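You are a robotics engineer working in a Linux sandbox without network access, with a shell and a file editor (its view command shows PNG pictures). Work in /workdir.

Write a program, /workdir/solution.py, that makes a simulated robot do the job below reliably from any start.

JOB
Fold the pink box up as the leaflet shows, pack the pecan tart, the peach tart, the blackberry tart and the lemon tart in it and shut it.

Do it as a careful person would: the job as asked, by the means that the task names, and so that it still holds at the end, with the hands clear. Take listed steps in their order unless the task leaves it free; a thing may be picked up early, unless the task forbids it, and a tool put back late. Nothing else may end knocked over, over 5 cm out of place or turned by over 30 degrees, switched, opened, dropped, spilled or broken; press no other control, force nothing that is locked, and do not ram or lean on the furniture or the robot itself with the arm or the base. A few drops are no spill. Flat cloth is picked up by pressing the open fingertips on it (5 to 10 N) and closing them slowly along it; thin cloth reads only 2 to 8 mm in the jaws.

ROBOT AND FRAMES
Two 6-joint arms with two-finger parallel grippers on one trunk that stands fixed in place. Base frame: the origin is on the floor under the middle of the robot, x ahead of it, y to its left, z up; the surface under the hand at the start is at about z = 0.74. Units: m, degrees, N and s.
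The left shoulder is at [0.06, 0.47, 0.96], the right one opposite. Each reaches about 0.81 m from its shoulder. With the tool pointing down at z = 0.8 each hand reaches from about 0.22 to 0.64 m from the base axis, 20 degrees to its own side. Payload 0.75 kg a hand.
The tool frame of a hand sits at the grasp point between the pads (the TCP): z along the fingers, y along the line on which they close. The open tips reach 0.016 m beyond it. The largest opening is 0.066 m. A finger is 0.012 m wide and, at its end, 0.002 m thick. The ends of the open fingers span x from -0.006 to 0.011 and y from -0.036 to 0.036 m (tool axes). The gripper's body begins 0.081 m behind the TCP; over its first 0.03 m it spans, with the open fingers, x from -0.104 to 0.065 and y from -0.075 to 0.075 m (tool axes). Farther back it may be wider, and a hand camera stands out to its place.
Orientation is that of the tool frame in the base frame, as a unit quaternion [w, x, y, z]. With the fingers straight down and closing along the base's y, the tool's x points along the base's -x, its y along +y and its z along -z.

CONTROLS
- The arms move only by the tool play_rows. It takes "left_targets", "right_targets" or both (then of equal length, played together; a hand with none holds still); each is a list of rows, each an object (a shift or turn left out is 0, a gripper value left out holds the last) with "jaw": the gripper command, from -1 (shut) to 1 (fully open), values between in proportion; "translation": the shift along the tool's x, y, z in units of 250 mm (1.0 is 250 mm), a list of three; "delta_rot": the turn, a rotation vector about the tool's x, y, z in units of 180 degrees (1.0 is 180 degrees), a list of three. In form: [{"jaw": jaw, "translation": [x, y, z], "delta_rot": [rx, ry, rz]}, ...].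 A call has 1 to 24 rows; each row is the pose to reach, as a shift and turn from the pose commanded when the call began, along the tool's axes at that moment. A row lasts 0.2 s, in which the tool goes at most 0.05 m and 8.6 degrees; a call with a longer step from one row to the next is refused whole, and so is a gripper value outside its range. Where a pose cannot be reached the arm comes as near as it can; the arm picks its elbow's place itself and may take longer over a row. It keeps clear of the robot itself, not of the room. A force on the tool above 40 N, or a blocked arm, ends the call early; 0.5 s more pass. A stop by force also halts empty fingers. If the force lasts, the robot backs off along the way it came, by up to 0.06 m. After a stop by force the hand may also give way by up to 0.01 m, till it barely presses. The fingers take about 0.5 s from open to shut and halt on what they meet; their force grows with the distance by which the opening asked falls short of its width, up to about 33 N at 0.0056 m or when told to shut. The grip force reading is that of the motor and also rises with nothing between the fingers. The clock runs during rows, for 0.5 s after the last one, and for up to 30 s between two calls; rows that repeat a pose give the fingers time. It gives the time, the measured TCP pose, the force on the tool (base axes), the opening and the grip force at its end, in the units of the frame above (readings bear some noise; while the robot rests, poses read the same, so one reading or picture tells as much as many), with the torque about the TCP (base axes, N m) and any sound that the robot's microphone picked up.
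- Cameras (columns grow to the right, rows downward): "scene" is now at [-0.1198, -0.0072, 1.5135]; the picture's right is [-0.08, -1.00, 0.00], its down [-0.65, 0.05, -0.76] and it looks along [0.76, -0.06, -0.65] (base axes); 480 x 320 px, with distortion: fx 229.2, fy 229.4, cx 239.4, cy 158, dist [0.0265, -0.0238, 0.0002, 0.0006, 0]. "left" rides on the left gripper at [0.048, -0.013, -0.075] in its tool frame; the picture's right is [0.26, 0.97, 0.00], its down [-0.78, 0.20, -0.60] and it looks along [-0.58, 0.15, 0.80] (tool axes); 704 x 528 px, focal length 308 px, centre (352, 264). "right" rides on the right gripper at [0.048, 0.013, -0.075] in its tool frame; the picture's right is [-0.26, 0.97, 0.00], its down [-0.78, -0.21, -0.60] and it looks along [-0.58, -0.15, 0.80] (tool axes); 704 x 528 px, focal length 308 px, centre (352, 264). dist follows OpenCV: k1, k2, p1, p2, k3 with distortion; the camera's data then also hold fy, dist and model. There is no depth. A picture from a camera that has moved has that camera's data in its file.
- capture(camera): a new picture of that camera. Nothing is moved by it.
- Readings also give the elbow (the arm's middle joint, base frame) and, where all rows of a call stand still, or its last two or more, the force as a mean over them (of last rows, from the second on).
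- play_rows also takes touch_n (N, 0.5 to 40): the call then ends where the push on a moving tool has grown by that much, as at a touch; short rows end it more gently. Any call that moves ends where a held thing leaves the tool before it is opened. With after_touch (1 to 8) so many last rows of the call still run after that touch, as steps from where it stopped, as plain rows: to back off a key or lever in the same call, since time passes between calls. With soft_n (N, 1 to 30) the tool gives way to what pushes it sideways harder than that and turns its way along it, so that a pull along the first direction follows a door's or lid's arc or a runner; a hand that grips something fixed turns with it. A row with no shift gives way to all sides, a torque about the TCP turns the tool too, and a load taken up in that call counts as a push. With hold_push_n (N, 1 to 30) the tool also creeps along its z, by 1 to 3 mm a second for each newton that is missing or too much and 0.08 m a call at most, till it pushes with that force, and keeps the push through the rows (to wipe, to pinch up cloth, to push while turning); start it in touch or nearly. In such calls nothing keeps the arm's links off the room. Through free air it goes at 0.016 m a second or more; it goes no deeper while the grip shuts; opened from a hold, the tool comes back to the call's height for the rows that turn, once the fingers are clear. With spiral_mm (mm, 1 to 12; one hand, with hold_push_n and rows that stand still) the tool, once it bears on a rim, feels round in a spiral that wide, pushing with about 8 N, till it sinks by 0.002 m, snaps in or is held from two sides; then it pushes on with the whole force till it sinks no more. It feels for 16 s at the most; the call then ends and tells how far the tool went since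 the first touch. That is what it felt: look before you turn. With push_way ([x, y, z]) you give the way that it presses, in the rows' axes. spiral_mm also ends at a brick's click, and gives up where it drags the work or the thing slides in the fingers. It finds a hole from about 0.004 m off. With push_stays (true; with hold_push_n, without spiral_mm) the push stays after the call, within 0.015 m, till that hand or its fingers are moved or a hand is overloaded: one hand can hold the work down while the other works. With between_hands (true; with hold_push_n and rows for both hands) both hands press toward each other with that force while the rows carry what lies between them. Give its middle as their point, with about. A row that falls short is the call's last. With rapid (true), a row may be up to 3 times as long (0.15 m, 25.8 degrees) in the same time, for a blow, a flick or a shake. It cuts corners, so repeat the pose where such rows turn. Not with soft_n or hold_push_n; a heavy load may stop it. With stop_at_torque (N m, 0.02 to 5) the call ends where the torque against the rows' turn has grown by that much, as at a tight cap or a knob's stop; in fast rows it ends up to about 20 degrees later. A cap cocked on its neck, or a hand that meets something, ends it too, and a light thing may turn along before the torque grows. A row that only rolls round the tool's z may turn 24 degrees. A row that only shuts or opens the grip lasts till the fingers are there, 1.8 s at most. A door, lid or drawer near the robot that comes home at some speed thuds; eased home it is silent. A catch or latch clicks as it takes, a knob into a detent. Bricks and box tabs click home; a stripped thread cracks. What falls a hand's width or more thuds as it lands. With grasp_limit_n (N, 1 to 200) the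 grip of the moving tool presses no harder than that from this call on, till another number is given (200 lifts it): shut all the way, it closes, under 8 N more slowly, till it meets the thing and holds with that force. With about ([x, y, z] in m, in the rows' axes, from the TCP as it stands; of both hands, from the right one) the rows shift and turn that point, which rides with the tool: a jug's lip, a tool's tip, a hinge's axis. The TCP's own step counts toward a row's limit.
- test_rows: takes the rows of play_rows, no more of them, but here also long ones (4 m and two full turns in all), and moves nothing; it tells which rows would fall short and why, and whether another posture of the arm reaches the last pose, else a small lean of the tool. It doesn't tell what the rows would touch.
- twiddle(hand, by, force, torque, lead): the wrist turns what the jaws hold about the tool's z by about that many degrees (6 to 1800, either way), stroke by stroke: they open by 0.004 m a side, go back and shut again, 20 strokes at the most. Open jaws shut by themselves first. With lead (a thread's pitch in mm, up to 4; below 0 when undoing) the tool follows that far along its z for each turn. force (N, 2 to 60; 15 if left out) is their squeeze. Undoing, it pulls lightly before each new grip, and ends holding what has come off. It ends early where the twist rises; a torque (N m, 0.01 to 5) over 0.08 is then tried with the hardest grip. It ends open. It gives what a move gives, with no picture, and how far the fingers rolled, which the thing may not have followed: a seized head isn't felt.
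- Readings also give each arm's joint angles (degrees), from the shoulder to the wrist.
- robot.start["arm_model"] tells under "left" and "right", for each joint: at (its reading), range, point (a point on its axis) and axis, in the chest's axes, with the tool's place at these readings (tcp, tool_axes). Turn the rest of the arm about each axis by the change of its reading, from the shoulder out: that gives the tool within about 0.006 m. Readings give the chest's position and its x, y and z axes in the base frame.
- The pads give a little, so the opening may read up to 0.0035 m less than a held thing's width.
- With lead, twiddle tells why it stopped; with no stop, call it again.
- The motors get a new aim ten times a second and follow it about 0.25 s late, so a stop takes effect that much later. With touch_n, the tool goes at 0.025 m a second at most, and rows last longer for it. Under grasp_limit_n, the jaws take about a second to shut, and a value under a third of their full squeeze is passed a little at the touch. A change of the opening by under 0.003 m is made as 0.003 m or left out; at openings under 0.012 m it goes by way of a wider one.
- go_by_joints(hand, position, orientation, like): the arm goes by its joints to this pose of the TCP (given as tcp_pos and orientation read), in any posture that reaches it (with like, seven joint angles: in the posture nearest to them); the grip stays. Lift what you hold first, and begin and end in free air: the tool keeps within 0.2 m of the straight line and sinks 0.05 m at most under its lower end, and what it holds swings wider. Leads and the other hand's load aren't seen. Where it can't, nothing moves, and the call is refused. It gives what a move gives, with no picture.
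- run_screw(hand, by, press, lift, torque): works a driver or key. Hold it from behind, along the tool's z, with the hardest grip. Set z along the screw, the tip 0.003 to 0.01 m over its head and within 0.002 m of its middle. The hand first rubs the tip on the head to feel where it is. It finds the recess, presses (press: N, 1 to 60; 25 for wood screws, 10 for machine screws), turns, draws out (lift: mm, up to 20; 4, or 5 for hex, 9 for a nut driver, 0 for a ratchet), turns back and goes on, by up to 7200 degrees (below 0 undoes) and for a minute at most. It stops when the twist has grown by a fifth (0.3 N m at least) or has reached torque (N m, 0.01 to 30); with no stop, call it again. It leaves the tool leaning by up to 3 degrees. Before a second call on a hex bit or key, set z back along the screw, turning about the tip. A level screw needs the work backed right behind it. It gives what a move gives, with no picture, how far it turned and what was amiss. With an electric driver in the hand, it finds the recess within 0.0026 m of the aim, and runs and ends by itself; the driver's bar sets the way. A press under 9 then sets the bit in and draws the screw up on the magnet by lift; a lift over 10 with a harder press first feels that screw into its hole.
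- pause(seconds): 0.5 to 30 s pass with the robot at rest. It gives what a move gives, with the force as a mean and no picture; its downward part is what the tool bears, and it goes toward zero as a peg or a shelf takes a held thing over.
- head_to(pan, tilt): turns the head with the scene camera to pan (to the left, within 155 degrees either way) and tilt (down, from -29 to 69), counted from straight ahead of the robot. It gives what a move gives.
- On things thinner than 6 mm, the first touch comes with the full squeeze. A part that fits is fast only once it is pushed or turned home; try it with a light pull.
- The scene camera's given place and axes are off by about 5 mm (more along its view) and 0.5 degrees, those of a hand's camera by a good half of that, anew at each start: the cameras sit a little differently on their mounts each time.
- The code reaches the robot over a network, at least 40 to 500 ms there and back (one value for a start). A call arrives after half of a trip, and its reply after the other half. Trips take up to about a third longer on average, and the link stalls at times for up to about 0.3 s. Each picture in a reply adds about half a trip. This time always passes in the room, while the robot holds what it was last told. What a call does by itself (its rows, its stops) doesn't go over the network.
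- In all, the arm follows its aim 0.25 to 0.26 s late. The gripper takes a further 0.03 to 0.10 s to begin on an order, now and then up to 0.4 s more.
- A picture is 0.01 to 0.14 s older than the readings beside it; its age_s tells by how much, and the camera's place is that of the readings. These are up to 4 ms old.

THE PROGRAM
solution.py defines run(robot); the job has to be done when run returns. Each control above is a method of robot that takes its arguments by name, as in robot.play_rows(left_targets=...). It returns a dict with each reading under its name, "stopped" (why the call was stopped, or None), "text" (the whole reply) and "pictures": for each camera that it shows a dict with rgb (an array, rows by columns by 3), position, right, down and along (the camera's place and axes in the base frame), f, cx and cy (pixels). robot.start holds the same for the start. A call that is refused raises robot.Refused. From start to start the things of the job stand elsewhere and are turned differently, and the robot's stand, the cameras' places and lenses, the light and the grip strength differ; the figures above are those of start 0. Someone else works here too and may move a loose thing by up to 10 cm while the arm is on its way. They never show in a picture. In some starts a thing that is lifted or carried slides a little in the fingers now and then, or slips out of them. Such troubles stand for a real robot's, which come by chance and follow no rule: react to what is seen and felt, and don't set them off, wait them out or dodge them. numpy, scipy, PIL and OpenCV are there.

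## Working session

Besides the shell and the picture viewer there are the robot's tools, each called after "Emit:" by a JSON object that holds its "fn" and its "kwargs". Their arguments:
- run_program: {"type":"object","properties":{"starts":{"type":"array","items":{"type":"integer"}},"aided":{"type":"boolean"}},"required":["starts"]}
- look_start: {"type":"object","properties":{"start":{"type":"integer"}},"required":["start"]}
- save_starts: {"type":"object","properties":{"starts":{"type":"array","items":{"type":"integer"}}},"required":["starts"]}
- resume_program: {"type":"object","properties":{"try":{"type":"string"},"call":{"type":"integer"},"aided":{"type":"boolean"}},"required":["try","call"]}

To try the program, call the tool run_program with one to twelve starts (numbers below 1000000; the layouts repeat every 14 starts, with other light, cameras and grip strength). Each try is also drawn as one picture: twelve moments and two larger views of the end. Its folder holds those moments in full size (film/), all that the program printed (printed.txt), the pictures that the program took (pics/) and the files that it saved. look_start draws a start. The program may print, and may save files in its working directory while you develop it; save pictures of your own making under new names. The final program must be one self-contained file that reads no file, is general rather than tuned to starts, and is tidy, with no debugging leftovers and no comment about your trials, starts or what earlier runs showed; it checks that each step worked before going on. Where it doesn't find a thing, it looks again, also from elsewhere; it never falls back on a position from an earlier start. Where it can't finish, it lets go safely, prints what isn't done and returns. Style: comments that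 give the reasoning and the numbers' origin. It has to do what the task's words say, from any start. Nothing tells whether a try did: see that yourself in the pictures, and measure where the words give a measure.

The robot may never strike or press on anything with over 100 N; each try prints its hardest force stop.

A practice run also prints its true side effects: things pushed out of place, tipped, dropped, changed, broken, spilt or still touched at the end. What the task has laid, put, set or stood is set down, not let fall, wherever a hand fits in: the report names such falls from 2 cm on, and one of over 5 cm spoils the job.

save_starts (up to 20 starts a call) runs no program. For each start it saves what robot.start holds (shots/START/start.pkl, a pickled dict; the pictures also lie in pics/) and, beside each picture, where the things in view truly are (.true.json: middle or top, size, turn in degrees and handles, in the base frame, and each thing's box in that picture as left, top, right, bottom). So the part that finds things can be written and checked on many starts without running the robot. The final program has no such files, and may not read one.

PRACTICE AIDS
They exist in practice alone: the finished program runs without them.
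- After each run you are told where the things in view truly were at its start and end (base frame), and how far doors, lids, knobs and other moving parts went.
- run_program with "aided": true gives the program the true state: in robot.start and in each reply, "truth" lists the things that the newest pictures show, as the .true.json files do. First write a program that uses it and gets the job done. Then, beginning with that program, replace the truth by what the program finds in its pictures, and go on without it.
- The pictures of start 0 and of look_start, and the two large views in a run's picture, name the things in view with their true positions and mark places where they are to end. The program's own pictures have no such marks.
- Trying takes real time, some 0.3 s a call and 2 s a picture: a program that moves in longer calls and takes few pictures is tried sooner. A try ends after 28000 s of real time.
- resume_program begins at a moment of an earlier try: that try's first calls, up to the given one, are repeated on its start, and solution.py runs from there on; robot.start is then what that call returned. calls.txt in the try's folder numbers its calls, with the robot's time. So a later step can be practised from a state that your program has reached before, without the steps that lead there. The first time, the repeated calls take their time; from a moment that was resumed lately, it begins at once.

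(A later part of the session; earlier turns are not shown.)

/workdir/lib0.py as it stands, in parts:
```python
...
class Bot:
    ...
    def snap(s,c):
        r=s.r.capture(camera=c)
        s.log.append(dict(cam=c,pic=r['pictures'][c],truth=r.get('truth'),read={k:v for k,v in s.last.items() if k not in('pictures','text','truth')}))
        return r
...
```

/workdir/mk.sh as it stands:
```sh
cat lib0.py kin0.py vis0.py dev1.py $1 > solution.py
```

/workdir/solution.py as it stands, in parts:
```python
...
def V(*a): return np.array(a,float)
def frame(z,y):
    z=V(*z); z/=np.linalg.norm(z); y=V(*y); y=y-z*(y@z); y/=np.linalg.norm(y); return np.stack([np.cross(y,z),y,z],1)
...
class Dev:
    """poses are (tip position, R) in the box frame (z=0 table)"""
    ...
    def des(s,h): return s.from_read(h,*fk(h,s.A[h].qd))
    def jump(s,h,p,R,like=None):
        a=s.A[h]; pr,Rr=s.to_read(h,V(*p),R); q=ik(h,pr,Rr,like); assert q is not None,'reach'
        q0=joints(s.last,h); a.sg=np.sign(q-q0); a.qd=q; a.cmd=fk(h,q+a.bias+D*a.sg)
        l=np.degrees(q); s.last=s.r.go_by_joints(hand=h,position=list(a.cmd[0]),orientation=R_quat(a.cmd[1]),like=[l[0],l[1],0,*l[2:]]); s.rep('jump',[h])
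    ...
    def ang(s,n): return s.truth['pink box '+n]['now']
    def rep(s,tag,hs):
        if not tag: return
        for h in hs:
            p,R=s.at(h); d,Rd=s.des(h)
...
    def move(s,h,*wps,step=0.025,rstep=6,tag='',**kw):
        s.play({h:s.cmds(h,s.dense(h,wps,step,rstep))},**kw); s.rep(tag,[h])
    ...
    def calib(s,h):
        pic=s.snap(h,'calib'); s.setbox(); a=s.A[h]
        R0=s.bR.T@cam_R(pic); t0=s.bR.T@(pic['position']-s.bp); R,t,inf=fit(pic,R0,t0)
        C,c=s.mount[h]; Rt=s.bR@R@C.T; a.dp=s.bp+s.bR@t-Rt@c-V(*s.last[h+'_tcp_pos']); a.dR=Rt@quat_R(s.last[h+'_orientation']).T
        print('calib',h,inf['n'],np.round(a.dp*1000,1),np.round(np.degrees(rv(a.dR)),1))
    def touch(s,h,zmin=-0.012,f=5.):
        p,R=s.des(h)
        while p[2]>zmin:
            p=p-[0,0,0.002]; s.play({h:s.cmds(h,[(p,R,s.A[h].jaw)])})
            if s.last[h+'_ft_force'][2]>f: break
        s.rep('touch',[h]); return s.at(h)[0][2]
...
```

```bash
cd /workdir && cat lib0.py kin0.py dev1.py
```

```text
import numpy as np, json, pickle
from scipy.spatial.transform import Rotation as Rot
from PIL import Image
np.set_printoptions(suppress=True,precision=4,linewidth=160)
_F=open("log.txt","a")
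def print(*a,**k): _F.write(" ".join(str(x) for x in a)+"\n"); _F.flush()
def quat_R(q): return Rot.from_quat([q[1],q[2],q[3],q[0]]).as_matrix()
def R_quat(R):
    q=Rot.from_matrix(R).as_quat(); return [q[3],q[0],q[1],q[2]]
DOWN=np.diag([-1.,1,-1])
def Rz(a): return Rot.from_euler('z',a,degrees=True).as_matrix()
def Ry(a): return Rot.from_euler('y',a,degrees=True).as_matrix()
def Rx(a): return Rot.from_euler('x',a,degrees=True).as_matrix()
def pose(az,tilt,roll=0):
    "fingers lean by tilt from straight down toward heading az; roll about fingers"
    return Rz(az)@Ry(-tilt)@DOWN@Rz(roll)

class Bot:
    def __init__(s,robot):
        s.r=robot; s.last=robot.start; s.log=[]
        s.cmd={h:(np.array(s.last[h+'_tcp_pos']),quat_R(s.last[h+'_orientation'])) for h in('left','right')}
    def go(s,h,p,R,jaw=None,step=0.04,**kw):
        p=np.array(p,float)
        p0,R0=s.cmd[h]
        rv=Rot.from_matrix(R0.T@R).as_rotvec()
        n=int(max(np.linalg.norm(p-p0)/step,np.degrees(np.linalg.norm(rv))/7))+1
        P=[(p0+(p-p0)*k/n,R0@Rot.from_rotvec(rv*k/n).as_matrix()) for k in range(1,n+1)]
        for i in range(0,n,24):
            pc,Rc=s.cmd[h]; rows=[]
            for pp,RR in P[i:i+24]:
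                r={'translation':list(Rc.T@(pp-pc)/0.25),'delta_rot':list(Rot.from_matrix(Rc.T@RR).as_rotvec()/np.pi)}
                if jaw is not None: r['jaw']=jaw
                rows.append(r)
            s.last=s.r.play_rows(**{h+'_targets':rows},**kw)
            s.cmd[h]=(pp,RR)
        print(h,'cmd',np.round(p,4),'err',np.round(1000*(s.last[h+'_tcp_pos']-p),1),'dR',np.round(np.degrees(Rot.from_matrix(quat_R(s.last[h+'_orientation'])@R.T).as_rotvec()),2),s.last[h+'_ft_force'],s.last['stopped'],s.last[h+'_joint angles'])
        extra=[l for l in s.last['text'].split('\n') if not l.startswith(('left','right','time','chest','head'))]
        if extra: print('   TEXT',extra)
        return s.last
    def snap(s,c):
        r=s.r.capture(camera=c)
        s.log.append(dict(cam=c,pic=r['pictures'][c],truth=r.get('truth'),read={k:v for k,v in s.last.items() if k not in('pictures','text','truth')}))
        return r
    def save(s): pickle.dump(s.log,open('log.pkl','wb'))
SH={'left':np.array([0.06,0.47,0.96]),'right':np.array([0.06,-0.47,0.96])}
SG={'left':-1.,'right':1.}
L_TOOL=0.1997
def _rz(a): c,s=np.cos(a),np.sin(a); return np.array([[c,-s,0],[s,c,0],[0,0,1]])
def _ry(a): c,s=np.cos(a),np.sin(a); return np.array([[c,0,s],[0,1,0],[-s,0,c]])
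def fk(h,q,full=False):
    "q: six angles (rad) as read"
    g=SG[h]; R1=_rz(g*q[0]); R2=R1@_ry(q[1]); e=SH[h]+R2@[0.06,0,0.3]; R3=R2@_ry(q[2]); w=e+R3@[0,0,0.3]
    R4=R3@_rz(g*q[3]); R5=R4@_ry(q[4]); R=R5@_rz(g*q[5]); p=w+R[:,2]*L_TOOL
    if full:
        ax=[np.array([0,0,g]),R1[:,1],R1[:,1],g*R3[:,2],R4[:,1],g*R[:,2]]; pt=[SH[h],SH[h],e,w,w,w]
        J=np.array([np.r_[np.cross(a,p-o),a] for a,o in zip(ax,pt)]).T
        return p,R,J,e,w
    return p,R
def ik(h,p,R,near=None):
    g=SG[h]; w=p-R[:,2]*L_TOOL-SH[h]; a=np.arctan2(w[1],w[0]); r=np.hypot(w[0],w[1]); d=np.hypot(r,w[2]); l1=np.hypot(0.06,0.3); l2=0.3
    c=(d*d-l1*l1-l2*l2)/(2*l1*l2)
    if c>0.9999: return None
    b=np.arccos(c); o=np.arctan2(0.06,0.3)
    q2=np.arctan2(r,w[2])-np.arctan2(l2*np.sin(b),l1+l2*np.cos(b))-o; q3=b+o
    M=(_rz(a)@_ry(q2+q3)).T@R; best=None
    for s in(1,-1):
        q5=s*np.arccos(np.clip(M[2,2],-1,1)); q4=np.arctan2(s*M[1,2],s*M[0,2]); q6=np.arctan2(s*M[2,1],-s*M[2,0])
        q=np.array([g*a,q2,q3,g*q4,q5,g*q6]); cost=abs(q[3]) if near is None else abs(q-near).sum()
        if best is None or cost<best[0]: best=(cost,q)
    return best[1]
def joints(read,h): return np.radians(np.array(read[h+'_joint angles'])[[0,1,3,4,5,6]])
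D=np.radians([0.0,0.85,0.3,0.3,0.35,0.3]); BIAS0=np.radians([0,-1.0,-0.45,0,0,0])
QLO=np.radians([-175,-104,2,-175,-105,-175]); QHI=np.radians([175,70,178,175,126,175])
def rv(R): return Rot.from_matrix(R).as_rotvec()
def rm(v): return Rot.from_rotvec(v).as_matrix()
def V(*a): return np.array(a,float)
def frame(z,y):
    z=V(*z); z/=np.linalg.norm(z); y=V(*y); y=y-z*(y@z); y/=np.linalg.norm(y); return np.stack([np.cross(y,z),y,z],1)
class Arm:
    def __init__(s,h):
        s.h=h; s.bias=BIAS0.copy(); s.sg=np.zeros(6); s.dp=np.zeros(3); s.dR=np.eye(3); s.jaw=1.; s.side=0
    def off(s,side=None,jaw=None):
        side=s.side if side is None else side; jaw=s.jaw if jaw is None else jaw
        return V(0.004,side*(jaw+1)/2*0.033,0.016)
class Dev:
    """poses are (tip position, R) in the box frame (z=0 table)"""
    def __init__(s,robot):
        s.r=robot; s.last=robot.start; s.A={h:Arm(h) for h in('left','right')}; s.truth={}; s.upd(robot.start); s.log=[]; s.n=0
        s.setbox(); s.mount={h:mount(pickle.load(open('/workdir/shots/0/start.pkl','rb')) if robot.start['time']>0 else robot.start,h) for h in s.A}
    def upd(s,r):
        for t in r.get('truth') or []: s.truth[t['name']]=t
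    def setbox(s):
        b=s.truth['pink box']; s.bp=V(b['centre'][0],b['centre'][1],0.74); s.bR=Rz(b['yaw'])
    def angles(s,r=None):
        T=(r or s.last).get('truth') or []
        o=' '.join('%s=%.0f'%(''.join(w[0] for w in t['name'].split()[2:]).upper(),t['now']) for t in T if 'now' in t and abs(t['now'])>0.6)
        for t in T:
            if t['name']=='pink box': o+=' box%d,%d,%d y%.0f'%(*[round(1000*x) for x in t['centre']],t['yaw'])+(' TILT%s'%t['tilt'] if t['tilt'] else '')
        return o
    def qm(s,h): return ik(h,V(*s.last[h+'_tcp_pos']),quat_R(s.last[h+'_orientation']),joints(s.last,h))
    def to_read(s,h,p,R,jaw=None):
        a=s.A[h]; Rw=s.bR@R; return s.bp+s.bR@p-Rw@a.off(jaw=jaw)-a.dp, a.dR.T@Rw
    def from_read(s,h,p,R):
        a=s.A[h]; Rw=a.dR@R; return s.bR.T@(p+a.dp+Rw@a.off()-s.bp), s.bR.T@Rw
    def at(s,h): return s.from_read(h,V(*s.last[h+'_tcp_pos']),quat_R(s.last[h+'_orientation']))
    def des(s,h): return s.from_read(h,*fk(h,s.A[h].qd))
    def jump(s,h,p,R,like=None):
        a=s.A[h]; pr,Rr=s.to_read(h,V(*p),R); q=ik(h,pr,Rr,like); assert q is not None,'reach'
        q0=joints(s.last,h); a.sg=np.sign(q-q0); a.qd=q; a.cmd=fk(h,q+a.bias+D*a.sg)
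        l=np.degrees(q); s.last=s.r.go_by_joints(hand=h,position=list(a.cmd[0]),orientation=R_quat(a.cmd[1]),like=[l[0],l[1],0,*l[2:]]); s.rep('jump',[h])
    def dense(s,h,wps,step,rstep):
        a=s.A[h]; p0,R0=s.des(h); j0=a.jaw; out=[]
        for w in wps:
            p=V(*w[0]); R=w[1] if len(w)>1 and w[1] is not None else R0; j=w[2] if len(w)>2 else j0
            v=rv(R0.T@R); n=int(max(np.linalg.norm(p-p0)/step,np.degrees(np.linalg.norm(v))/rstep,abs(j-j0)/0.5)-1e-6)+1
            out+=[(p0+(p-p0)*k/n,R0@rm(v*k/n),j0+(j-j0)*k/n) for k in range(1,n+1)]; p0,R0,j0=p,R,j
        return out
    def cmds(s,h,P):
        a=s.A[h]; C=[]
        for p,R,j in P:
            q=ik(h,*s.to_read(h,p,R,j),a.qd); assert q is not None,('reach',h,p)
            assert (q>QLO).all() and (q<QHI).all(),('limit',h,np.degrees(q))
            a.sg=np.clip(a.sg+(q-a.qd)/np.radians(0.1),-1,1); a.qd=q; a.jaw=j
            C.append((*fk(h,q+a.bias+D*a.sg),j))
        return C
    def play(s,C,**kw):
        n=max(len(c) for c in C.values())
        for i in range(0,n,24):
            arg={}
            for h,c in C.items():
                a=s.A[h]; pc,Rc=a.cmd; c=(c+[c[-1]]*n)[:n][i:i+24]
                arg[h+'_targets']=[{'translation':list(Rc.T@(p-pc)/0.25),'delta_rot':list(rv(Rc.T@R)/np.pi),'jaw':float(j)} for p,R,j in c]; a.cmd=c[-1][:2]
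            s.last=s.r.play_rows(**arg,**kw); s.upd(s.last)
            ex=[l for l in s.last['text'].split('\n') if not l.startswith(('left','right','time','chest','head'))]
            if ex or s.last['stopped']: print('   TEXT',ex,s.last['stopped'])
    def ang(s,n): return s.truth['pink box '+n]['now']
    def rep(s,tag,hs):
        if not tag: return
        for h in hs:
            p,R=s.at(h); d,Rd=s.des(h)
            print('%-6s'%tag,h[0].upper(),'want',np.round(d*1000).astype(int),'err %.1f %.1f %.1f'%tuple((p-d)*1000),'F %.0f %.0f %.0f'%tuple(s.last[h+'_ft_force']),'w%.1f'%(s.last[h+'_width']*1000),s.angles())
    def move(s,h,*wps,step=0.025,rstep=6,tag='',**kw):
        s.play({h:s.cmds(h,s.dense(h,wps,step,rstep))},**kw); s.rep(tag,[h])
    def both(s,W,step=0.025,rstep=6,tag='',**kw):
        s.play({h:s.cmds(h,s.dense(h,w,step,rstep)) for h,w in W.items()},**kw); s.rep(tag,list(W))
    def settle(s,h,n=2):
        a=s.A[h]
        for k in range(n):
            e=a.qd-s.qm(h)
            if np.linalg.norm(s.at(h)[0]-s.des(h)[0])<0.001: break
            big=abs(e)>np.radians(0.12); a.sg=np.where(big,np.sign(e),a.sg); a.bias=a.bias+e*big*0.8
            s.play({h:[(*fk(h,a.qd+a.bias+D*a.sg),a.jaw)]*2})
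        s.rep('settle',[h])
    def snap(s,c,tag=''):
        r=s.r.capture(camera=c); s.upd(r); s.n+=1; s.last=dict(s.last,truth=r.get('truth'))
        s.log.append(dict(cam=c,pic=r['pictures'][c],truth=r.get('truth'),read={k:v for k,v in s.last.items() if k not in('pictures','text','truth')}))
        Image.fromarray(r['pictures'][c]['rgb']).save('s%02d_%s_%s.png'%(s.n,tag,c)); return r['pictures'][c]
    def calib(s,h):
        pic=s.snap(h,'calib'); s.setbox(); a=s.A[h]
        R0=s.bR.T@cam_R(pic); t0=s.bR.T@(pic['position']-s.bp); R,t,inf=fit(pic,R0,t0)
        C,c=s.mount[h]; Rt=s.bR@R@C.T; a.dp=s.bp+s.bR@t-Rt@c-V(*s.last[h+'_tcp_pos']); a.dR=Rt@quat_R(s.last[h+'_orientation']).T
        print('calib',h,inf['n'],np.round(a.dp*1000,1),np.round(np.degrees(rv(a.dR)),1))
    def touch(s,h,zmin=-0.012,f=5.):
        p,R=s.des(h)
        while p[2]>zmin:
            p=p-[0,0,0.002]; s.play({h:s.cmds(h,[(p,R,s.A[h].jaw)])})
            if s.last[h+'_ft_force'][2]>f: break
        s.rep('touch',[h]); return s.at(h)[0][2]
def arc(side_sign,r,deg,y,hx=0.0765):
    a=np.radians(deg); return V(side_sign*(hx+r*np.cos(a)),y,0.0015+r*np.sin(a))
```

```bash
cd /workdir && cat vis0.py && cat e1.py e2.py 2>/dev/null; cat mont.py; ls runs
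```

```text
import numpy as np, cv2
from scipy.spatial.transform import Rotation as Rot
from scipy.ndimage import map_coordinates
HALF=[(0,-187),(25.5,-187),(26.5,-189.5),(59,-189.5),(60,-187),(74.5,-187),(74.5,-132.5),(78,-132.5),(78,-78.5),(80,-78.5),(80,-136.7),(116,-136.7),(125.8,-118),(125.8,-78.3),(127.7,-78.3),(127.7,78.3),(125.8,78.3),(125.8,116),(116,135.4),(79.7,135.4),(79.7,78.3),(76.5,78.3),(76.5,132.5),(72.3,132.5),(72.3,138),(80,140.5),(88,145),(97,155),(107,170),(114.5,185.5),(114.5,262),(72.3,277.5),(72.3,285),(66,285),(53.5,327),(0,327)]
def outline(half=HALF):
    h=np.array(half,float); full=np.vstack([h,(h*[-1,1])[::-1][1:-1]])
    segs=[(full[i],full[(i+1)%len(full)]) for i in range(len(full))]
    for sx in(1,-1):
        q=np.array([(24.5,-72),(61,-72),(61,-77),(24.5,-77)],float)*[sx,1]
        if sx<0:q=q[::-1]
        segs+=[(q[i],q[(i+1)%4]) for i in range(4)]
    P=[];T=[];I=[]
    for i,(a,b) in enumerate(segs):
        l=np.linalg.norm(b-a)
        if l<4.5: continue
        n=max(1,int(l/4))
        for t in (np.arange(n)+.5)/n: P.append(a+(b-a)*t);T.append((b-a)/l);I.append(i)
    return np.array(P)/1000,np.array(T),np.array(I),segs
def cam_R(pic): 
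    R=np.stack([pic['right'],pic['down'],pic['along']],1); u,_,v=np.linalg.svd(R); return u@v
def project(pic,R,t,P):
    c=(P-t)@R; z=np.maximum(c[:,2],1e-3); x=c[:,0]/z;y=c[:,1]/z
    if 'dist' in pic:
        k1,k2,p1,p2,k3=pic['dist']; r2=np.minimum(x*x+y*y,2); g=1+k1*r2+k2*r2*r2+k3*r2**3
        x,y=x*g+2*p1*x*y+p2*(r2+2*x*x),y*g+p1*(r2+2*y*y)+2*p2*x*y
    return np.stack([pic['f']*x+pic['cx'],pic.get('fy',pic['f'])*y+pic['cy']],1),c[:,2]
def fit(pic,R,t,half=HALF,thick=0.003,ranges=(30,30,20,12,8,5,3,3,2,2),dbg=None,prior=(0.01,0.05),off=0.5):
    "camera pose (R,t) in box frame, z=0 table"
    P2,T2,I,segs=outline(half)
    img=pic['rgb'].astype('f4'); B=cv2.GaussianBlur(0.6*img[...,2]+0.4*img[...,0],(0,0),0.8); V=cv2.GaussianBlur(img.max(2),(0,0),0.8)
    H,W=B.shape; R0,t0=R.copy(),t.copy()
    N2=np.stack([T2[:,1],-T2[:,0]],1)
    for rg in ranges:
        facing=((t[:2]-P2)*N2).sum(1)>0
        P=np.c_[P2,np.full(len(P2),thick)]
        uv,z=project(pic,R,t,P); uv2,_=project(pic,R,t,P+np.c_[T2,0*z]*1e-4); uv3,_=project(pic,R,t,P+np.c_[N2,0*z]*1e-4)
        d=uv2-uv; n=np.stack([d[:,1],-d[:,0]],1); n/=np.linalg.norm(n,axis=1,keepdims=True)+1e-12; n*=np.sign(((uv3-uv)*n).sum(1))[:,None]
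        ok=(z>0.02)&(uv[:,0]>3)&(uv[:,0]<W-3)&(uv[:,1]>3)&(uv[:,1]<H-3)
        s=np.arange(-rg-2,rg+2.01,0.5)
        S=uv[:,None]+n[:,None]*s[None,:,None]-off
        prof=map_coordinates(B,[S[...,1],S[...,0]],order=1,mode='nearest'); pv=map_coordinates(V,[S[...,1],S[...,0]],order=1,mode='nearest')
        g=prof[:,2:-6]-prof[:,6:-2]; ss=s[4:-4]
        g=np.where(pv[:,8:]<0.22*pv[:,:-8],0,g) if rg>4 else g
        g=np.where(pv[:,8:]<45,g*(rg<=4),g)
        sc=g*np.exp(-0.5*(ss/(rg*0.8))**2)
        k=np.clip(sc.argmax(1),1,len(ss)-2); r=np.arange(len(k)); a,b,c=g[r,k-1],g[r,k],g[r,k+1]
        e=ss[k]+0.5*np.clip(0.5*(a-c)/np.minimum(a-2*b+c,-1e-6),-1,1)
        ok&=(b>15)&(pv[r,k]>70)
        tgt=uv+n*e[:,None]
        for it in range(4):
            res=((project(pic,R,t,P)[0]-tgt)*n).sum(1)
            J=np.zeros((len(P),6))
            for j in range(6):
                dx=np.zeros(6);dx[j]=1e-5
                J[:,j]=(((project(pic,Rot.from_rotvec(dx[3:]).as_matrix()@R,t+dx[:3],P)[0]-tgt)*n).sum(1)-res)/1e-5
            c=max(0.6,rg*0.25); w=ok/(1+(res/c)**2)**2/c**2*0.3
            pw=np.array([1/prior[0]**2]*3+[1/prior[1]**2]*3); x0=np.r_[t-t0,Rot.from_matrix(R@R0.T).as_rotvec()]
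            A=J.T@(J*w[:,None])+np.diag(pw); dx=-np.linalg.solve(A,J.T@(w*res)+pw*x0)
            t=t+dx[:3];R=Rot.from_rotvec(dx[3:]).as_matrix()@R
    res=((project(pic,R,t,P)[0]-tgt)*n).sum(1); good=ok&(abs(res)<1.5)
    mm=1e-4/np.maximum(abs(((uv3-uv)*n).sum(1)),1e-9)
    if dbg is not None:
        im=cv2.resize(np.ascontiguousarray(pic['rgb']),None,fx=2,fy=2)
        for p,gd in zip(project(pic,R,t,P)[0],good): cv2.circle(im,(int(np.clip(p[0]*2,-9,1e4)),int(np.clip(p[1]*2,-9,1e4))),2,(0,255,0) if gd else (0,0,255),-1)
        cv2.imwrite(dbg,im[...,::-1])
    return R,t,dict(n=good.sum(),rms=res[good].std(),I=I[ok],res=(-res*mm)[ok],facing=facing[ok],cov=np.linalg.inv(A),px=mm[ok])
PIX={-1:[(190,173.5),(249.2,170.2),(248.4,199.6),(198.3,289.5)],1:[(500,245.3),(452.2,219.1),(439.8,242.7),(448.5,289.5)]}
def corners(pic,h):
    V=cv2.GaussianBlur(pic['rgb'].astype('f4').max(2),(0,0),0.7); out={}
    for s,pts in PIX.items():
        pts=np.array(pts,float)
        if h=='right': pts[:,0]=704-pts[:,0]
        cen=pts.mean(0); S=[];N=[];I=[]
        for i in range(3):
            a,b=pts[i],pts[i+1]; l=np.linalg.norm(b-a); n=np.array([b[1]-a[1],a[0]-b[0]])/l; n*=np.sign(n@(a-cen))
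            for t in np.linspace(0.12,0.88,20): S.append(a+(b-a)*t);N.append(n);I.append(i)
        S,N,I=map(np.array,(S,N,I)); g=np.mgrid[-30:31,-30:31].reshape(2,-1).T
        f=lambda P:map_coordinates(V,[P[...,1]-.5,P[...,0]-.5],order=1,mode='nearest')
        P=S[None]+g[:,None]; sc=np.minimum(np.log((f(P+2.5*N)+8)/(f(P-2.5*N)+8)),0.6).sum(1); S=S+g[sc.argmax()]
        ss=np.arange(-5,5.01,0.25); pr=f(S[:,None]+N[:,None]*ss[:,None]); gr=np.maximum(np.diff(pr,axis=1),0)**3; e=(gr*(ss[:-1]+.125)).sum(1)/gr.sum(1); E=S+N*e[:,None]
        ln=[cv2.fitLine(E[I==i].astype('f4'),cv2.DIST_WELSCH,0.5,0.01,0.01).ravel() for i in range(3)]
        H=[np.cross([l[2],l[3],1],[l[2]+l[0]*50,l[3]+l[1]*50,1]) for l in ln]; c=[np.cross(H[i],H[i+1]) for i in range(2)]; c=[x[:2]/x[2] for x in c]
        out[s*(1 if h=='left' else -1)]=(c,ln,sc.max())
    return out

TIPS=np.array([[x,s*0.033,0.0157] for s in(-1,1) for x in(0.0093,-0.001)])
from scipy.optimize import least_squares
def mount(d,h):
    pic=d['pictures'][h]; R=quat_R(d[h+'_orientation']); t=R.T@(pic['position']-d[h+'_tcp_pos']); C=R.T@cam_R(pic)
    o=corners(pic,h); uv=np.array([o[s][0][k] for s in(-1,1) for k in(0,1)])
    f=lambda e:np.r_[((project(pic,Rot.from_rotvec(e[3:]).as_matrix()@C,t+e[:3],TIPS)[0]-uv)/0.4).ravel(),e[:3]/0.003,e[3:]/0.005]
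    e=least_squares(f,np.zeros(6),loss='soft_l1',x_scale=0.001).x
    return Rot.from_rotvec(e[3:]).as_matrix()@C,t+e[:3]
def run(robot):
    d=Dev(robot); robot.head_to(pan=5,tilt=50)
    RL=frame([0.5,-0.3,-0.8],[1,0,0]); RH=pose(50,30)
    d.A['left'].side=-1
    d.jump('left',[-0.14,0.05,0.09],RL); d.calib('left')
    d.jump('right',[0.02,-0.06,0.08],RH); d.calib('right')
    d.move('right',([0.02,-0.04,0.015],RH,-1)); z=d.touch('right')
    d.move('right',([0.02,-0.04,z-0.012],),tag='hold')
    tops=[30,60,90,110]
    for zv,dz,push in(([0.5,0,-0.86],0.0,0.012),([0.5,0,-0.86],0.001,0.012),([0.7,0,-0.7],0.0005,0.012),([0.25,0,-0.96],0.0005,0.012),([0.5,-0.3,-0.8],0.0005,0.012),([0.5,0,-0.86],0.0005,0.02)):
        RL=frame(zv,[1,0,0]); print('== TRY',zv,dz,push)
        d.move('left',([-0.142,0.05,0.02],RL)); d.calib('left'); d.move('left',([-0.137,0.05,0.010],RL)); z=d.touch('left')+dz
        d.move('left',([-0.130,0.05,z],),step=0.003,tag='near')
        d.move('left',([-0.128+push,0.05,z],),step=0.003,tag='in'); d.snap('left','in')
        for dz in(0.002,0.005,0.010):
            d.move('left',([-0.128+push,0.05,z+dz],),step=0.002,tag='up')
        d.snap('left','up')
        if d.ang('left side')>8 and tops:
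            a=tops.pop(0)
            d.move('left',*[(arc(-1,0.040,b,0.05),) for b in range(20,a+1,10)],step=0.006,tag='a%d'%a); d.snap('left','a%d'%a)
            d.move('left',*[(arc(-1,0.040,b,0.05),) for b in range(a,10,-10)],([-0.142,0.05,0.015],),step=0.01,tag='rel'); d.last=robot.pause(seconds=5); d.rep('later',['left'])
            if d.ang('left side')>10: break
        d.move('left',([-0.142,0.05,0.02],))
def run(robot):
    d=Dev(robot); data=[]; h='left'; a=d.A[h]
    for R,p in((pose(-50,15),[-0.03,0.05]),(frame([0.4,0,-0.9],[1,0,0]),[-0.16,0.05]),):
        p=V(*p,0) if p[0]<-0.1 else V(-0.17,0.1,0)
        if a.jaw==1: d.jump(h,p+[0,0,0.08],R)
        d.move(h,(p+[0,0,0.05],R,-1),(p+[0,0,0.014],R,-1)); z=d.touch(h); p[2]=z-0.012
        d.move(h,(p,),tag='press')
        t=V(0.74,0.67,0); r=V(0.67,-0.74,0)
        for v in [t*k for k in(0,.01,.02,.03,0.01,-0.01,-0.02,-0.03,0)]+[r*k for k in(.004,.008,.012,0,-.004,-.008,-.012,0)]:
            d.move(h,(p+v,)); d.last=robot.pause(seconds=1.0)
            qm=d.qm(h); e=ik(h,*a.cmd,qm)-qm; J=fk(h,qm,True)[2]; F=V(*d.last[h+'_ft_force']); T=V(*d.last[h+'_wrist_torque'])
            data.append((e,-J.T@np.r_[F,T],F,T,d.at(h)[0]-d.des(h)[0]))
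        d.move(h,(p+[0,0,0.04],))
    pickle.dump(data,open('id.pkl','wb'))
import sys,glob
from PIL import Image, ImageDraw
def mont(files,cols,w,out='dbg/a.png',rot=True):
    ims=[]
    for f in files:
        im=Image.open(f).convert('RGB')
        if rot and ('left' in f.split('/')[-1] or 'right' in f.split('/')[-1]): im=im.rotate(180)
        im=im.resize((w,int(w*im.height/im.width)),Image.LANCZOS); ImageDraw.Draw(im).text((4,4),f.split('/')[-1],fill=(255,255,0)); ims.append(im)
    h=max(i.height for i in ims); rows=(len(ims)+cols-1)//cols
    W=Image.new('RGB',(w*cols,h*rows))
    for i,im in enumerate(ims): W.paste(im,((i%cols)*w,(i//cols)*h))
    W.save(out)
if __name__=='__main__':
    cols,w=int(sys.argv[1]),int(sys.argv[2]); mont(sys.argv[3:],cols,w)
002_start0
003_start0
004_start0
005_start0
006_start0
007_start0
008_start0
009_start0
```

View /workdir/start0/pics/000_scene.png

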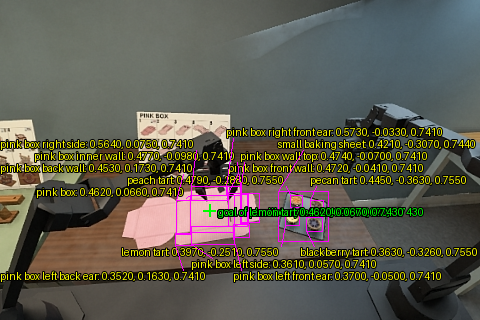

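```bash
cd /workdir && ls start0 start0/pics runs/008_start0 runs/008_start0/* | head -80; cat runs/008_start0/log.txt | cut -c1-150 | head -70; cat shots/0/pics/*scene*.true.json | head -c 5000
```

```text
runs/008_start0/calls.txt
runs/008_start0/film.png
runs/008_start0/log.txt
runs/008_start0/printed.txt
runs/008_start0/s01_calib_left.png
runs/008_start0/s02_calib_right.png
runs/008_start0/s03_calib_left.png
runs/008_start0/s04_in_left.png
runs/008_start0/s05_up_left.png
runs/008_start0/s06_calib_left.png
runs/008_start0/s07_in_left.png
runs/008_start0/s08_up_left.png
runs/008_start0/s09_calib_left.png
runs/008_start0/s10_in_left.png
runs/008_start0/s11_up_left.png
runs/008_start0/s12_calib_left.png
runs/008_start0/s13_in_left.png
runs/008_start0/s14_up_left.png
runs/008_start0/s15_calib_left.png
runs/008_start0/s16_in_left.png
runs/008_start0/s17_up_left.png
runs/008_start0/s18_calib_left.png
runs/008_start0/s19_in_left.png
runs/008_start0/s20_up_left.png
runs/008_start0/solution.py

runs/008_start0:
calls.txt
film
film.png
log.txt
pics
printed.txt
s01_calib_left.png
s02_calib_right.png
s03_calib_left.png
s04_in_left.png
s05_up_left.png
s06_calib_left.png
s07_in_left.png
s08_up_left.png
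s09_calib_left.png
s10_in_left.png
s11_up_left.png
s12_calib_left.png
s13_in_left.png
s14_up_left.png
s15_calib_left.png
s16_in_left.png
s17_up_left.png
s18_calib_left.png
s19_in_left.png
s20_up_left.png
solution.py

runs/008_start0/film:
00_0s.png
01_11s.png
02_16s.png
03_28s.png
04_38s.png
05_49s.png
06_54s.png
07_65s.png
08_75s.png
09_87s.png
10_92s.png
11_101s.png

runs/008_start0/pics:
000_left.json
000_left.png
000_right.json
000_right.png
000_scene.json
000_scene.png
003_left.json
003_left.png
006_right.json
006_right.png
jump   L want [-140   50   90] err 1.5 -1.8 3.0 F 3 -7 -3 w66.0  box462,66,741 y5
calib left 266 [-4.  -6.1  2.1] [-0.8  0.2 -0. ]
jump   R want [ 20 -60  80] err -4.3 1.0 -4.6 F -8 -7 1 w66.0  box462,66,741 y5
calib right 219 [ 0.7  0.8 -1.1] [-1.7 -1.2  3.2]
touch  R want [ 20 -40   7] err 0.6 -1.0 -0.4 F -6 -6 5 w0.0  box463,66,741 y5
hold   R want [ 20 -40  -5] err 4.4 2.4 11.7 F -9 -10 14 w0.0  box466,70,741 y5
== TRY [0.5, 0, -0.86] 0.0 0.012
calib left 250 [-3.4 -8.3  0.8] [-0.9 -0.1 -0.2]
touch  L want [-137   50   -2] err 0.7 0.3 1.7 F -4 6 10 w65.6  box467,71,741 y5
near   L want [-130   50    0] err -5.5 -1.2 0.4 F -7 7 8 w66.0  box467,71,741 y5
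in     L want [-116   50    0] err -11.8 -7.2 0.1 F -9 6 12 w66.0  box467,71,741 y5
up     L want [-116   50    2] err -7.1 -3.7 -0.6 F -0 -2 -6 w66.0  box469,72,741 y4
up     L want [-116   50    5] err 0.1 -1.6 1.1 F 2 -4 -5 w66.0  box469,72,741 y4
up     L want [-116   50   10] err 0.8 -2.1 1.5 F 4 -6 -5 w66.0  box469,72,741 y4
== TRY [0.5, 0, -0.86] 0.001 0.012
calib left 252 [-3.3 -8.8  1. ] [-0.9  0.   0.1]
touch  L want [-137   50    0] err 0.6 0.1 0.3 F -4 6 9 w66.0  box469,72,741 y4
near   L want [-130   50    1] err -5.6 -1.3 -1.1 F -6 7 9 w66.0  box469,72,741 y4
in     L want [-116   50    1] err -9.3 -4.7 -0.9 F -8 8 5 w66.0  box470,73,741 y4
up     L want [-116   50    3] err -8.6 -3.5 -2.3 F -2 0 -6 w66.0  box471,73,741 y3
up     L want [-116   50    6] err -0.9 -0.8 0.7 F 2 -1 -5 w66.0  box471,73,741 y3
up     L want [-116   50   11] err -0.1 -1.8 0.6 F 2 -3 -6 w66.0  box471,73,741 y3
== TRY [0.7, 0, -0.7] 0.0005 0.012
calib left 274 [-3.9 -8.2  0. ] [-1.1  0.1 -0.1]
touch  L want [-137   50   -2] err 0.6 -2.3 2.2 F -7 9 12 w65.6  box471,73,741 y3
near   L want [-130   50    1] err 0.1 -2.1 0.6 F -0 -1 -4 w66.0  box471,73,741 y3
in     L want [-116   50    1] err -8.7 -6.8 -0.3 F -7 4 7 w66.0  box472,73,741 y2
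up     L want [-116   50    3] err -8.2 -5.1 -1.3 F -2 -4 -6 w66.0  box473,73,741 y2
up     L want [-116   50    6] err 0.4 -1.4 1.7 F 3 -6 -6 w66.0  box473,73,741 y2
up     L want [-116   50   11] err 1.0 0.3 0.3 F 4 -6 -6 w66.0  box473,73,741 y2
== TRY [0.25, 0, -0.96] 0.0005 0.012
calib left 205 [-2.9 -5.1  2.5] [-0.7 -0.1  0.1]
touch  L want [-137   50    0] err -0.1 -1.3 1.1 F -6 6 9 w66.0  box473,73,741 y2
near   L want [-130   50    2] err -6.1 -2.0 -0.4 F -6 5 4 w66.0  box473,73,741 y2
in     L want [-116   50    2] err -11.5 -5.3 -0.4 F -10 8 7 w66.0  box473,73,741 y2
up     L want [-116   50    4] err -11.2 -5.1 -2.4 F -4 1 -5 w66.0  box473,73,741 y2
up     L want [-116   50    7] err -9.5 -4.4 -3.9 F -1 -2 -7 w66.0 LS=2 box475,72,741 y1
up     L want [-116   50   12] err -1.1 -0.5 -0.5 F 2 -1 -4 w66.0  box475,72,741 y1
== TRY [0.5, -0.3, -0.8] 0.0005 0.012
calib left 251 [-5.9 -6.8  2. ] [-0.7  0.4 -0. ]
touch  L want [-137   50    2] err 1.7 -1.1 1.5 F -4 5 8 w66.0  box475,72,741 y1
near   L want [-130   50    4] err -4.3 -2.5 -0.4 F -6 6 8 w66.0  box475,72,741 y1
in     L want [-116   50    4] err -11.0 -5.2 -0.4 F -12 10 12 w66.0  box476,72,741 y1
up     L want [-116   50    6] err -10.4 -5.1 -2.5 F -5 -1 -3 w66.0  box476,72,741 y0
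up     L want [-116   50    9] err -8.9 -4.7 -3.2 F -2 -2 -6 w66.0 LS=3 box477,71,741 y0
up     L want [-116   50   14] err -2.6 -1.5 0.2 F 2 -1 -4 w66.0 LS=1 box478,71,741 y0
== TRY [0.5, 0, -0.86] 0.0005 0.02
calib left 247 [-3.6 -9.   0.2] [-0.9 -0.1  0.3]
touch  L want [-137   50   -2] err 0.8 -0.3 1.6 F -6 7 11 w66.0 LS=1 box478,71,741 y0
near   L want [-130   50    0] err -5.3 -1.6 -0.7 F -8 6 7 w66.0 LS=1 box478,71,741 y0
in     L want [-108   50    0] err -14.6 -6.5 -0.7 F -13 11 14 w66.0  box482,69,741 y-1
up     L want [-108   50    2] err -10.3 -4.1 -2.2 F -5 3 -4 w66.0 LS=1 box485,68,741 y-2
up     L want [-108   50    5] err -8.7 -3.3 -3.8 F -3 -1 -6 w66.0 LS=2 box486,68,741 y-3
up     L want [-108   50   10] err 0.2 0.6 -0.2 F 1 -1 -6 w66.0 LS=1 box486,68,741 y-3
{"time_s": 0.0, "things": [{"name": "pink box", "centre": [0.462, 0.066, 0.741], "size": [0.153, 0.163, 0.003], "yaw": 5.0, "tilt": 0, "foot_top_z": [0.74, 0.743], "box": [190, 195, 234, 232]}, {"name": "pecan tart", "centre": [0.445, -0.363, 0.755], "size": [0.051, 0.051, 0.022], "yaw": 66.0, "tilt": 0, "foot_top_z": [0.744, 0.766], "box": [310, 200, 323, 213]}, {"name": "pink box inside", "top": [0.462, 0.067, 0.743], "size": [0.126, 0.126], "yaw": 5.0}, {"name": "peach tart", "centre": [0.479, -0.288, 0.755], "size": [0.051, 0.051, 0.022], "yaw": 103.0, "tilt": 0, "foot_top_z": [0.744, 0.766], "box": [290, 195, 302, 207]}, {"name": "blackberry tart", "centre": [0.363, -0.326, 0.755], "size": [0.051, 0.051, 0.022], "yaw": 140.0, "tilt": 0, "foot_top_z": [0.744, 0.766], "box": [306, 217, 322, 231]}, {"name": "lemon tart", "centre": [0.397, -0.251, 0.755], "size": [0.051, 0.051, 0.022], "yaw": 177.0, "tilt": 0, "foot_top_z": [0.744, 0.766], "box": [285, 212, 299, 225]}, {"name": "pink box left side",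 "centre": [0.361, 0.057, 0.741], "moves": "turns", "axis": [-0.09, 1.0, 0.0], "pivot": [0.386, 0.059, 0.741], "now": -0.0, "shut_open": [90.0, 0.0], "box": [191, 226, 234, 244]}, {"name": "pink box left front ear", "centre": [0.37, -0.05, 0.741], "handles": [[0.382, -0.072, 0.741]], "moves": "turns", "axis": [-1.0, -0.09, 0.0], "pivot": [0.367, -0.021, 0.741], "now": -0.0, "shut_open": [90.0, 0.0], "box": [233, 224, 249, 237]}, {"name": "pink box front wall", "centre": [0.472, -0.041, 0.741], "moves": "turns", "axis": [-1.0, -0.09, 0.0], "pivot": [0.469, -0.015, 0.741], "now": -0.0, "shut_open": [90.0, 0.0], "box": [228, 193, 247, 226]}, {"name": "pink box left back ear", "centre": [0.352, 0.163, 0.741], "handles": [[0.36, 0.186, 0.741]], "moves": "turns", "axis": [1.0, 0.09, 0.0], "pivot": [0.353, 0.135, 0.741], "now": 0.0, "shut_open": [90.0, 0.0], "box": [175, 233, 191, 245]}, {"name": "pink box wall top", "centre": [0.474, -0.07, 0.741], "moves": "turns", "axis": [-1.0, -0.09, 0.0], "pivot": [0.474, -0.066, 0.741], "now": -0.0, "shut_open": [90.0, 0.0], "box": [240, 194, 248, 223]}, {"name": "pink box inner wall", "centre": [0.477, -0.098, 0.741], "handles": [[0.478, -0.115, 0.741]], "moves": "turns", "axis": [-1.0, -0.09, 0.0], "pivot": [0.474, -0.073, 0.741], "now": 0.0, "shut_open": [90.0, 0.0], "box": [241, 193, 259, 222]}, {"name": "small baking sheet", "centre": [0.421, -0.307, 0.744], "size": [0.17, 0.19, 0.009], "yaw": 66.0, "tilt": 0, "foot_top_z": [0.74, 0.749], "box": [278, 191, 328, 241]}, {"name": "pink box back wall", "centre": [0.453, 0.173, 0.741], "moves": "turns", "axis": [1.0, 0.09, 0.0], "pivot": [0.455, 0.147, 0.741], "now": -0.0, "shut_open": [90.0, 0.0], "box": [176, 200, 190, 234]}, {"name": "pink box right side", "centre": [0.564, 0.075, 0.741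], "moves": "turns", "axis": [0.09, -1.0, 0.0], "pivot": [0.539, 0.072, 0.741], "now": -0.0, "shut_open": [90.0, 0.0], "box": [191, 186, 227, 200]}, {"name": "pink box right front ear", "centre": [0.573, -0.033, 0.741], "handles": [[0.571, -0.055, 0.741]], "moves": "turns", "axis": [-1.0, -0.09, 0.0], "pivot": [0.571, -0.003, 0.741], "now": -0.0, "shut_open": [90.0, 0.0], "box": [226, 186, 241, 195]}]}
```

```bash
cd /workdir && cat > e3.py <<'EOF'
def run(robot):
    d=Dev(robot); robot.head_to(pan=5,tilt=50)
    h='left'; a=d.A[h]; a.side=1
    RR=lambda t: frame([-np.sin(np.radians(t)),0,-np.cos(np.radians(t))],[1,0,0])
    jw=lambda w: w/33.-1
    d.jump(h,[-0.065,0.03,0.09],RR(-2.6)); d.calib(h)
    d.move(h,([-0.065,0.03,0.03],RR(-2.6))); d.calib(h)
    d.move(h,([-0.0645,0.03,0.012],RR(-2.6))); z=d.touch(h); d.snap(h,'touch')
    p=V(-0.0645,0.03,z-0.008)
    d.move(h,(p,),tag='press')
    d.move(h,(p,None,jw(61)),(p,None,jw(61)),(p,None,jw(61)),tag='squeeze'); d.snap(h,'sq')
    for t,w in((0,60),(3,60),(6,59),(10,58),(15,57),(20,56),(25,55),(30,54)):
        d.move(h,(p,RR(t),jw(w)),rstep=2,tag='t%d'%t); print('   grip',d.last[h+'_grip_force'])
        if t in(6,15,30): d.snap(h,'t%d'%t); d.snap('scene','t%d'%t)
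    d.move(h,(p,RR(30),1),tag='open'); d.last=robot.pause(seconds=3); d.rep('later',[h])
    d.move(h,(p+[0,0,0.06],),tag='up'); d.snap(h,'end')
EOF
sh mk.sh e3.py
```

```text
(no output)
```

Emit:
{"fn": "run_program", "kwargs": {"starts": [0], "aided": true}}

```text
start 0: the program ran to its end; ended at 29 s after 32 calls; force stops 0; side effects: none; picture: runs/010_start0/film.png
truly, at the start (base frame, m): pink box middle [0.462, 0.066, 0.741], turned 5.0 degrees; pecan tart middle [0.445, -0.363, 0.755], turned 66.0 degrees; pink box inside top [0.462, 0.067, 0.743], turned 5.0 degrees; peach tart middle [0.479, -0.288, 0.755], turned 103.0 degrees; blackberry tart middle [0.363, -0.326, 0.755], turned 140.0 degrees; lemon tart middle [0.397, -0.251, 0.755], turned 177.0 degrees; pink box left side middle [0.361, 0.057, 0.741], turned to -0.0 degrees (shut 90.0, open 0.0); pink box left front ear middle [0.37, -0.05, 0.741], turned to -0.0 degrees (shut 90.0, open 0.0); pink box front wall middle [0.472, -0.041, 0.741], turned to -0.0 degrees (shut 90.0, open 0.0); pink box left back ear middle [0.352, 0.163, 0.741], turned to 0.0 degrees (shut 90.0, open 0.0); pink box wall top middle [0.474, -0.07, 0.741], turned to -0.0 degrees (shut 90.0, open 0.0); pink box inner wall middle [0.477, -0.098, 0.741], turned to 0.0 degrees (shut 90.0, open 0.0); small baking sheet middle [0.421, -0.307, 0.744], turned 66.0 degrees; pink box back wall middle [0.453, 0.173, 0.741], turned to -0.0 degrees (shut 90.0, open 0.0); pink box right side middle [0.564, 0.075, 0.741], turned to -0.0 degrees (shut 90.0, open 0.0); pink box right front ear middle [0.573, -0.033, 0.741], turned to -0.0 degrees (shut 90.0, open 0.0)
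truly, at the end (base frame, m): pink box middle [0.465, 0.063, 0.741], turned 5.0 degrees; pecan tart middle [0.445, -0.363, 0.755], turned 66.0 degrees; pink box inside top [0.465, 0.065, 0.743], turned 5.0 degrees; peach tart middle [0.479, -0.288, 0.755], turned 103.0 degrees; blackberry tart middle [0.363, -0.326, 0.755], turned 140.0 degrees; lemon tart middle [0.397, -0.251, 0.755], turned 177.0 degrees; pink box left side middle [0.364, 0.054, 0.742], turned to 0.2 degrees (shut 90.0, open 0.0); pink box left back ear middle [0.354, 0.16, 0.742], turned to 0.2 degrees (shut 90.0, open 0.0); pink box back wall middle [0.455, 0.17, 0.742], turned to 0.0 degrees (shut 90.0, open 0.0); pink box left front ear middle [0.374, -0.053, 0.742], turned to 0.4 degrees (shut 90.0, open 0.0); pink box front wall middle [0.475, -0.043, 0.742], turned to 0.4 degrees (shut 90.0, open 0.0); pink box left lid wing middle [0.355, 0.267, 0.742], turned to 0.0 degrees (shut 90.0, open 0.0); pink box wall top middle [0.478, -0.072, 0.742], turned to 0.0 degrees (shut 90.0, open 0.0); pink box right side middle [0.567, 0.073, 0.742], turned to 0.0 degrees (shut 90.0, open 0.0); pink box lid middle [0.446, 0.272, 0.742], turned to -0.0 degrees (shut 90.0, open 0.0); pink box right back ear middle [0.557, 0.179, 0.742], turned to 0.1 degrees (shut 90.0, open 0.0)
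truly, parts that move: pink box left side turns from 90 (shut) to 0 (open) degrees: -0 at the start, -0 to 0.2 on the way, 0.2 at the end; pink box left front ear turns from 90 (shut) to 0 (open) degrees: -0 at the start, -0 to 0.4 on the way, 0.4 at the end; pink box front wall turns from 90 (shut) to 0 (open) degrees: -0 at the start, -0 to 0.4 on the way, 0.4 at the end; pink box left back ear turns from 90 (shut) to 0 (open) degrees: 0 at the start, 0 to 0.2 on the way, 0.2 at the end; pink box wall top turns from 90 (shut) to 0 (open) degrees: -0 at the start, -0 to -0 on the way, 0 at the end; pink box inner wall turns from 90 (shut) to 0 (open) degrees: 0 at the start, 0 to 0 on the way, 0 at the end; pink box back wall turns from 90 (shut) to 0 (open) degrees: -0 at the start, -0 to 0.1 on the way, 0 at the end; pink box right side turns from 90 (shut) to 0 (open) degrees: -0 at the start, -0 to -0 on the way, 0 at the end
```

```bash
cd /workdir && cut -c1-170 runs/010_start0/log.txt; python3 mont.py 3 520 runs/010_start0/s03* runs/010_start0/s04* runs/010_start0/s05* runs/010_start0/s07* runs/010_start0/s09* runs/010_start0/s10*
```

```text
jump   L want [-65  30  90] err 0.2 -0.9 -0.7 F 6 -9 -2 w66.0  box462,66,741 y5
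calib left 195 [-2.1 -3.9  1.8] [-0.5 -0.4  0.2]
calib left 179 [-2.5 -4.   2.4] [-0.4 -0.4  0.1]
touch  L want [-64  30   4] err -0.5 -0.4 -0.2 F -1 1 6 w66.0  box462,66,741 y5
press  L want [-64  30  -4] err -0.3 -0.7 7.8 F -8 11 21 w66.0  box462,66,741 y5
squeeze L want [-64  30  -4] err -2.3 -3.0 7.5 F -10 10 17 w60.8  box462,64,741 y5
t0     L want [-64  30  -4] err -1.2 -4.8 7.7 F -8 8 14 w60.4  box464,63,741 y5
   grip 0.0
t3     L want [-64  30  -4] err -1.4 -5.0 7.8 F -8 8 14 w60.4  box464,63,741 y5
   grip 0.0
t6     L want [-64  30  -4] err -1.9 -5.1 8.0 F -8 7 14 w60.4  box464,63,741 y5
   grip 0.1
t10    L want [-64  30  -4] err -1.3 -5.5 8.2 F -6 5 11 w56.8  box464,63,741 y5
   grip 0.2
t15    L want [-64  30  -4] err -1.8 -5.7 8.6 F -6 6 12 w56.8  box464,63,741 y5
   grip 0.0
t20    L want [-64  30  -4] err -2.1 -6.1 9.1 F -8 6 14 w56.4  box464,63,741 y5
   grip 0.1
t25    L want [-64  30  -4] err -2.5 -6.3 9.6 F -6 5 14 w56.4  box464,63,741 y5
   grip 0.1
t30    L want [-64  30  -4] err -1.5 -6.2 9.1 F -6 5 14 w52.4  box463,63,741 y5
   grip 0.1
open   L want [-64  30  -4] err 0.5 -7.4 9.3 F 8 -9 4 w65.6  box466,62,741 y5
later  L want [-64  30  -4] err 0.5 -7.4 9.6 F 3 -5 2 w65.6  box466,62,741 y5
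up     L want [-64  30  56] err -1.5 -0.1 -1.9 F 3 -2 -4 w66.0  box465,63,741 y5
```

View /workdir/dbg/a.png

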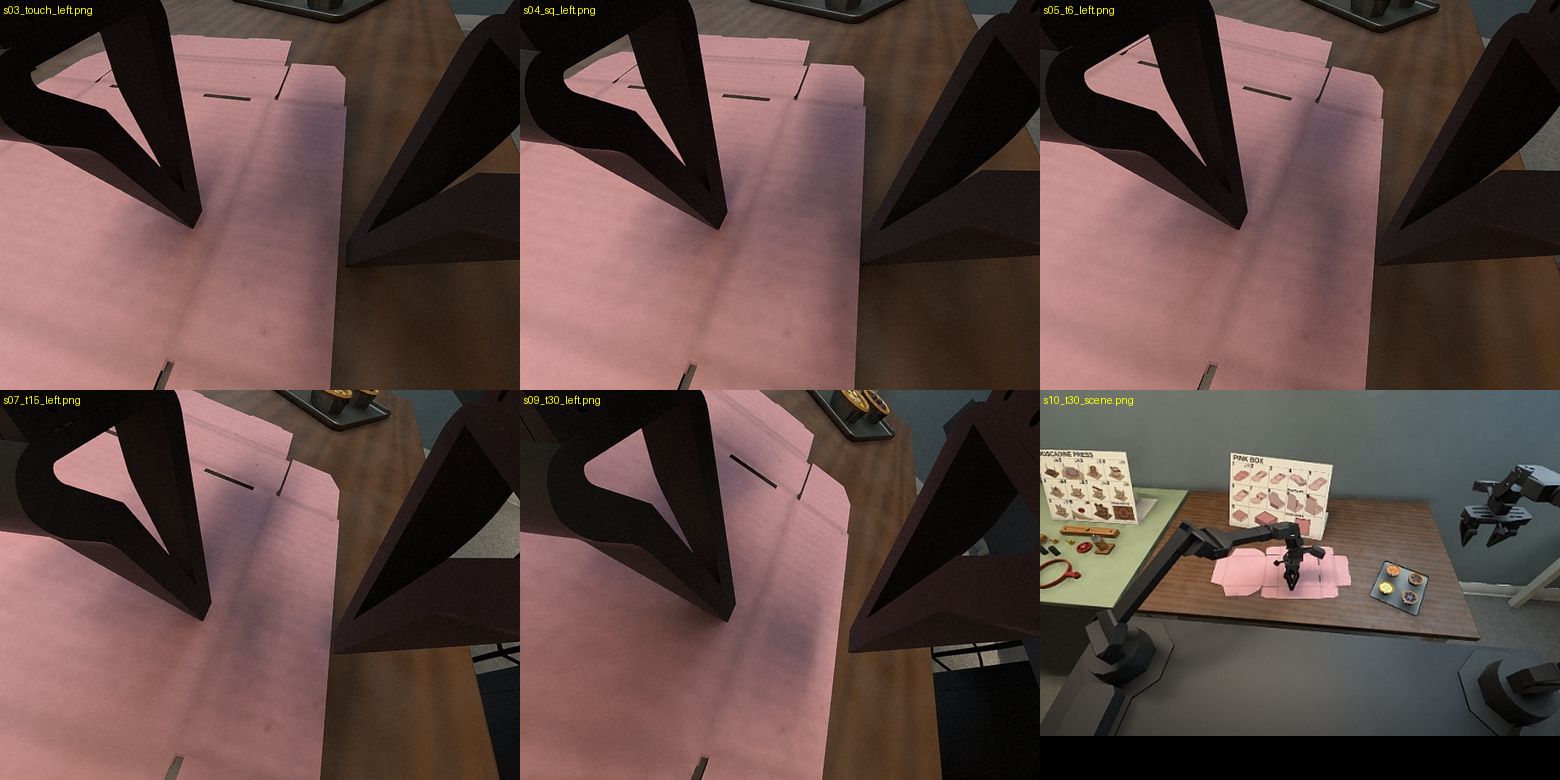

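```bash
cd /workdir && cat > e3.py <<'EOF'
def run(robot):
    d=Dev(robot); robot.head_to(pan=5,tilt=50)
    h='left'; a=d.A[h]; a.side=0
    def P(t,z,w=61):
        R=frame([-np.sin(np.radians(t)),0,-np.cos(np.radians(t))],[1,0,0])
        return V(-0.0665,0.03,z)-R[:,1]*w/2000,R
    d.jump(h,*P(-2.6,0.08)); d.calib(h)
    for t0,lim in((-2.0,7),(-3.0,7),(-2.0,12),(-1.0,7)):
        print('== TRY',t0,lim)
        d.move(h,(*P(t0,0.03),1)); d.calib(h)
        d.move(h,P(t0,0.012)); z=d.touch(h)+0.0013-0.009
        d.move(h,P(t0,z),tag='press')
        a.jaw=-1
        d.move(h,P(t0,z),P(t0,z),P(t0,z),P(t0,z),P(t0,z),tag='squeeze',grasp_limit_n=lim); print('   grip',d.last[h+'_grip_force']); d.snap(h,'sq')
        for t in(0,3,6,10,20,30):
            if d.last[h+'_width']<0.04: break
            d.move(h,P(t,z),rstep=2,tag='t%d'%t); print('   grip',d.last[h+'_grip_force'])
            if t in(10,30): d.snap(h,'t%d'%t)
        a.jaw=1
        d.move(h,(d.des(h)[0],),(d.des(h)[0],),(d.des(h)[0],),tag='open',grasp_limit_n=200); d.last=robot.pause(seconds=3); d.rep('later',[h])
        d.move(h,(d.des(h)[0]+[0,0,0.06],),tag='up'); d.snap(h,'end')
        if d.ang('left side')>3: break
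EOF
sh mk.sh e3.py
```

```text
(no output)
```

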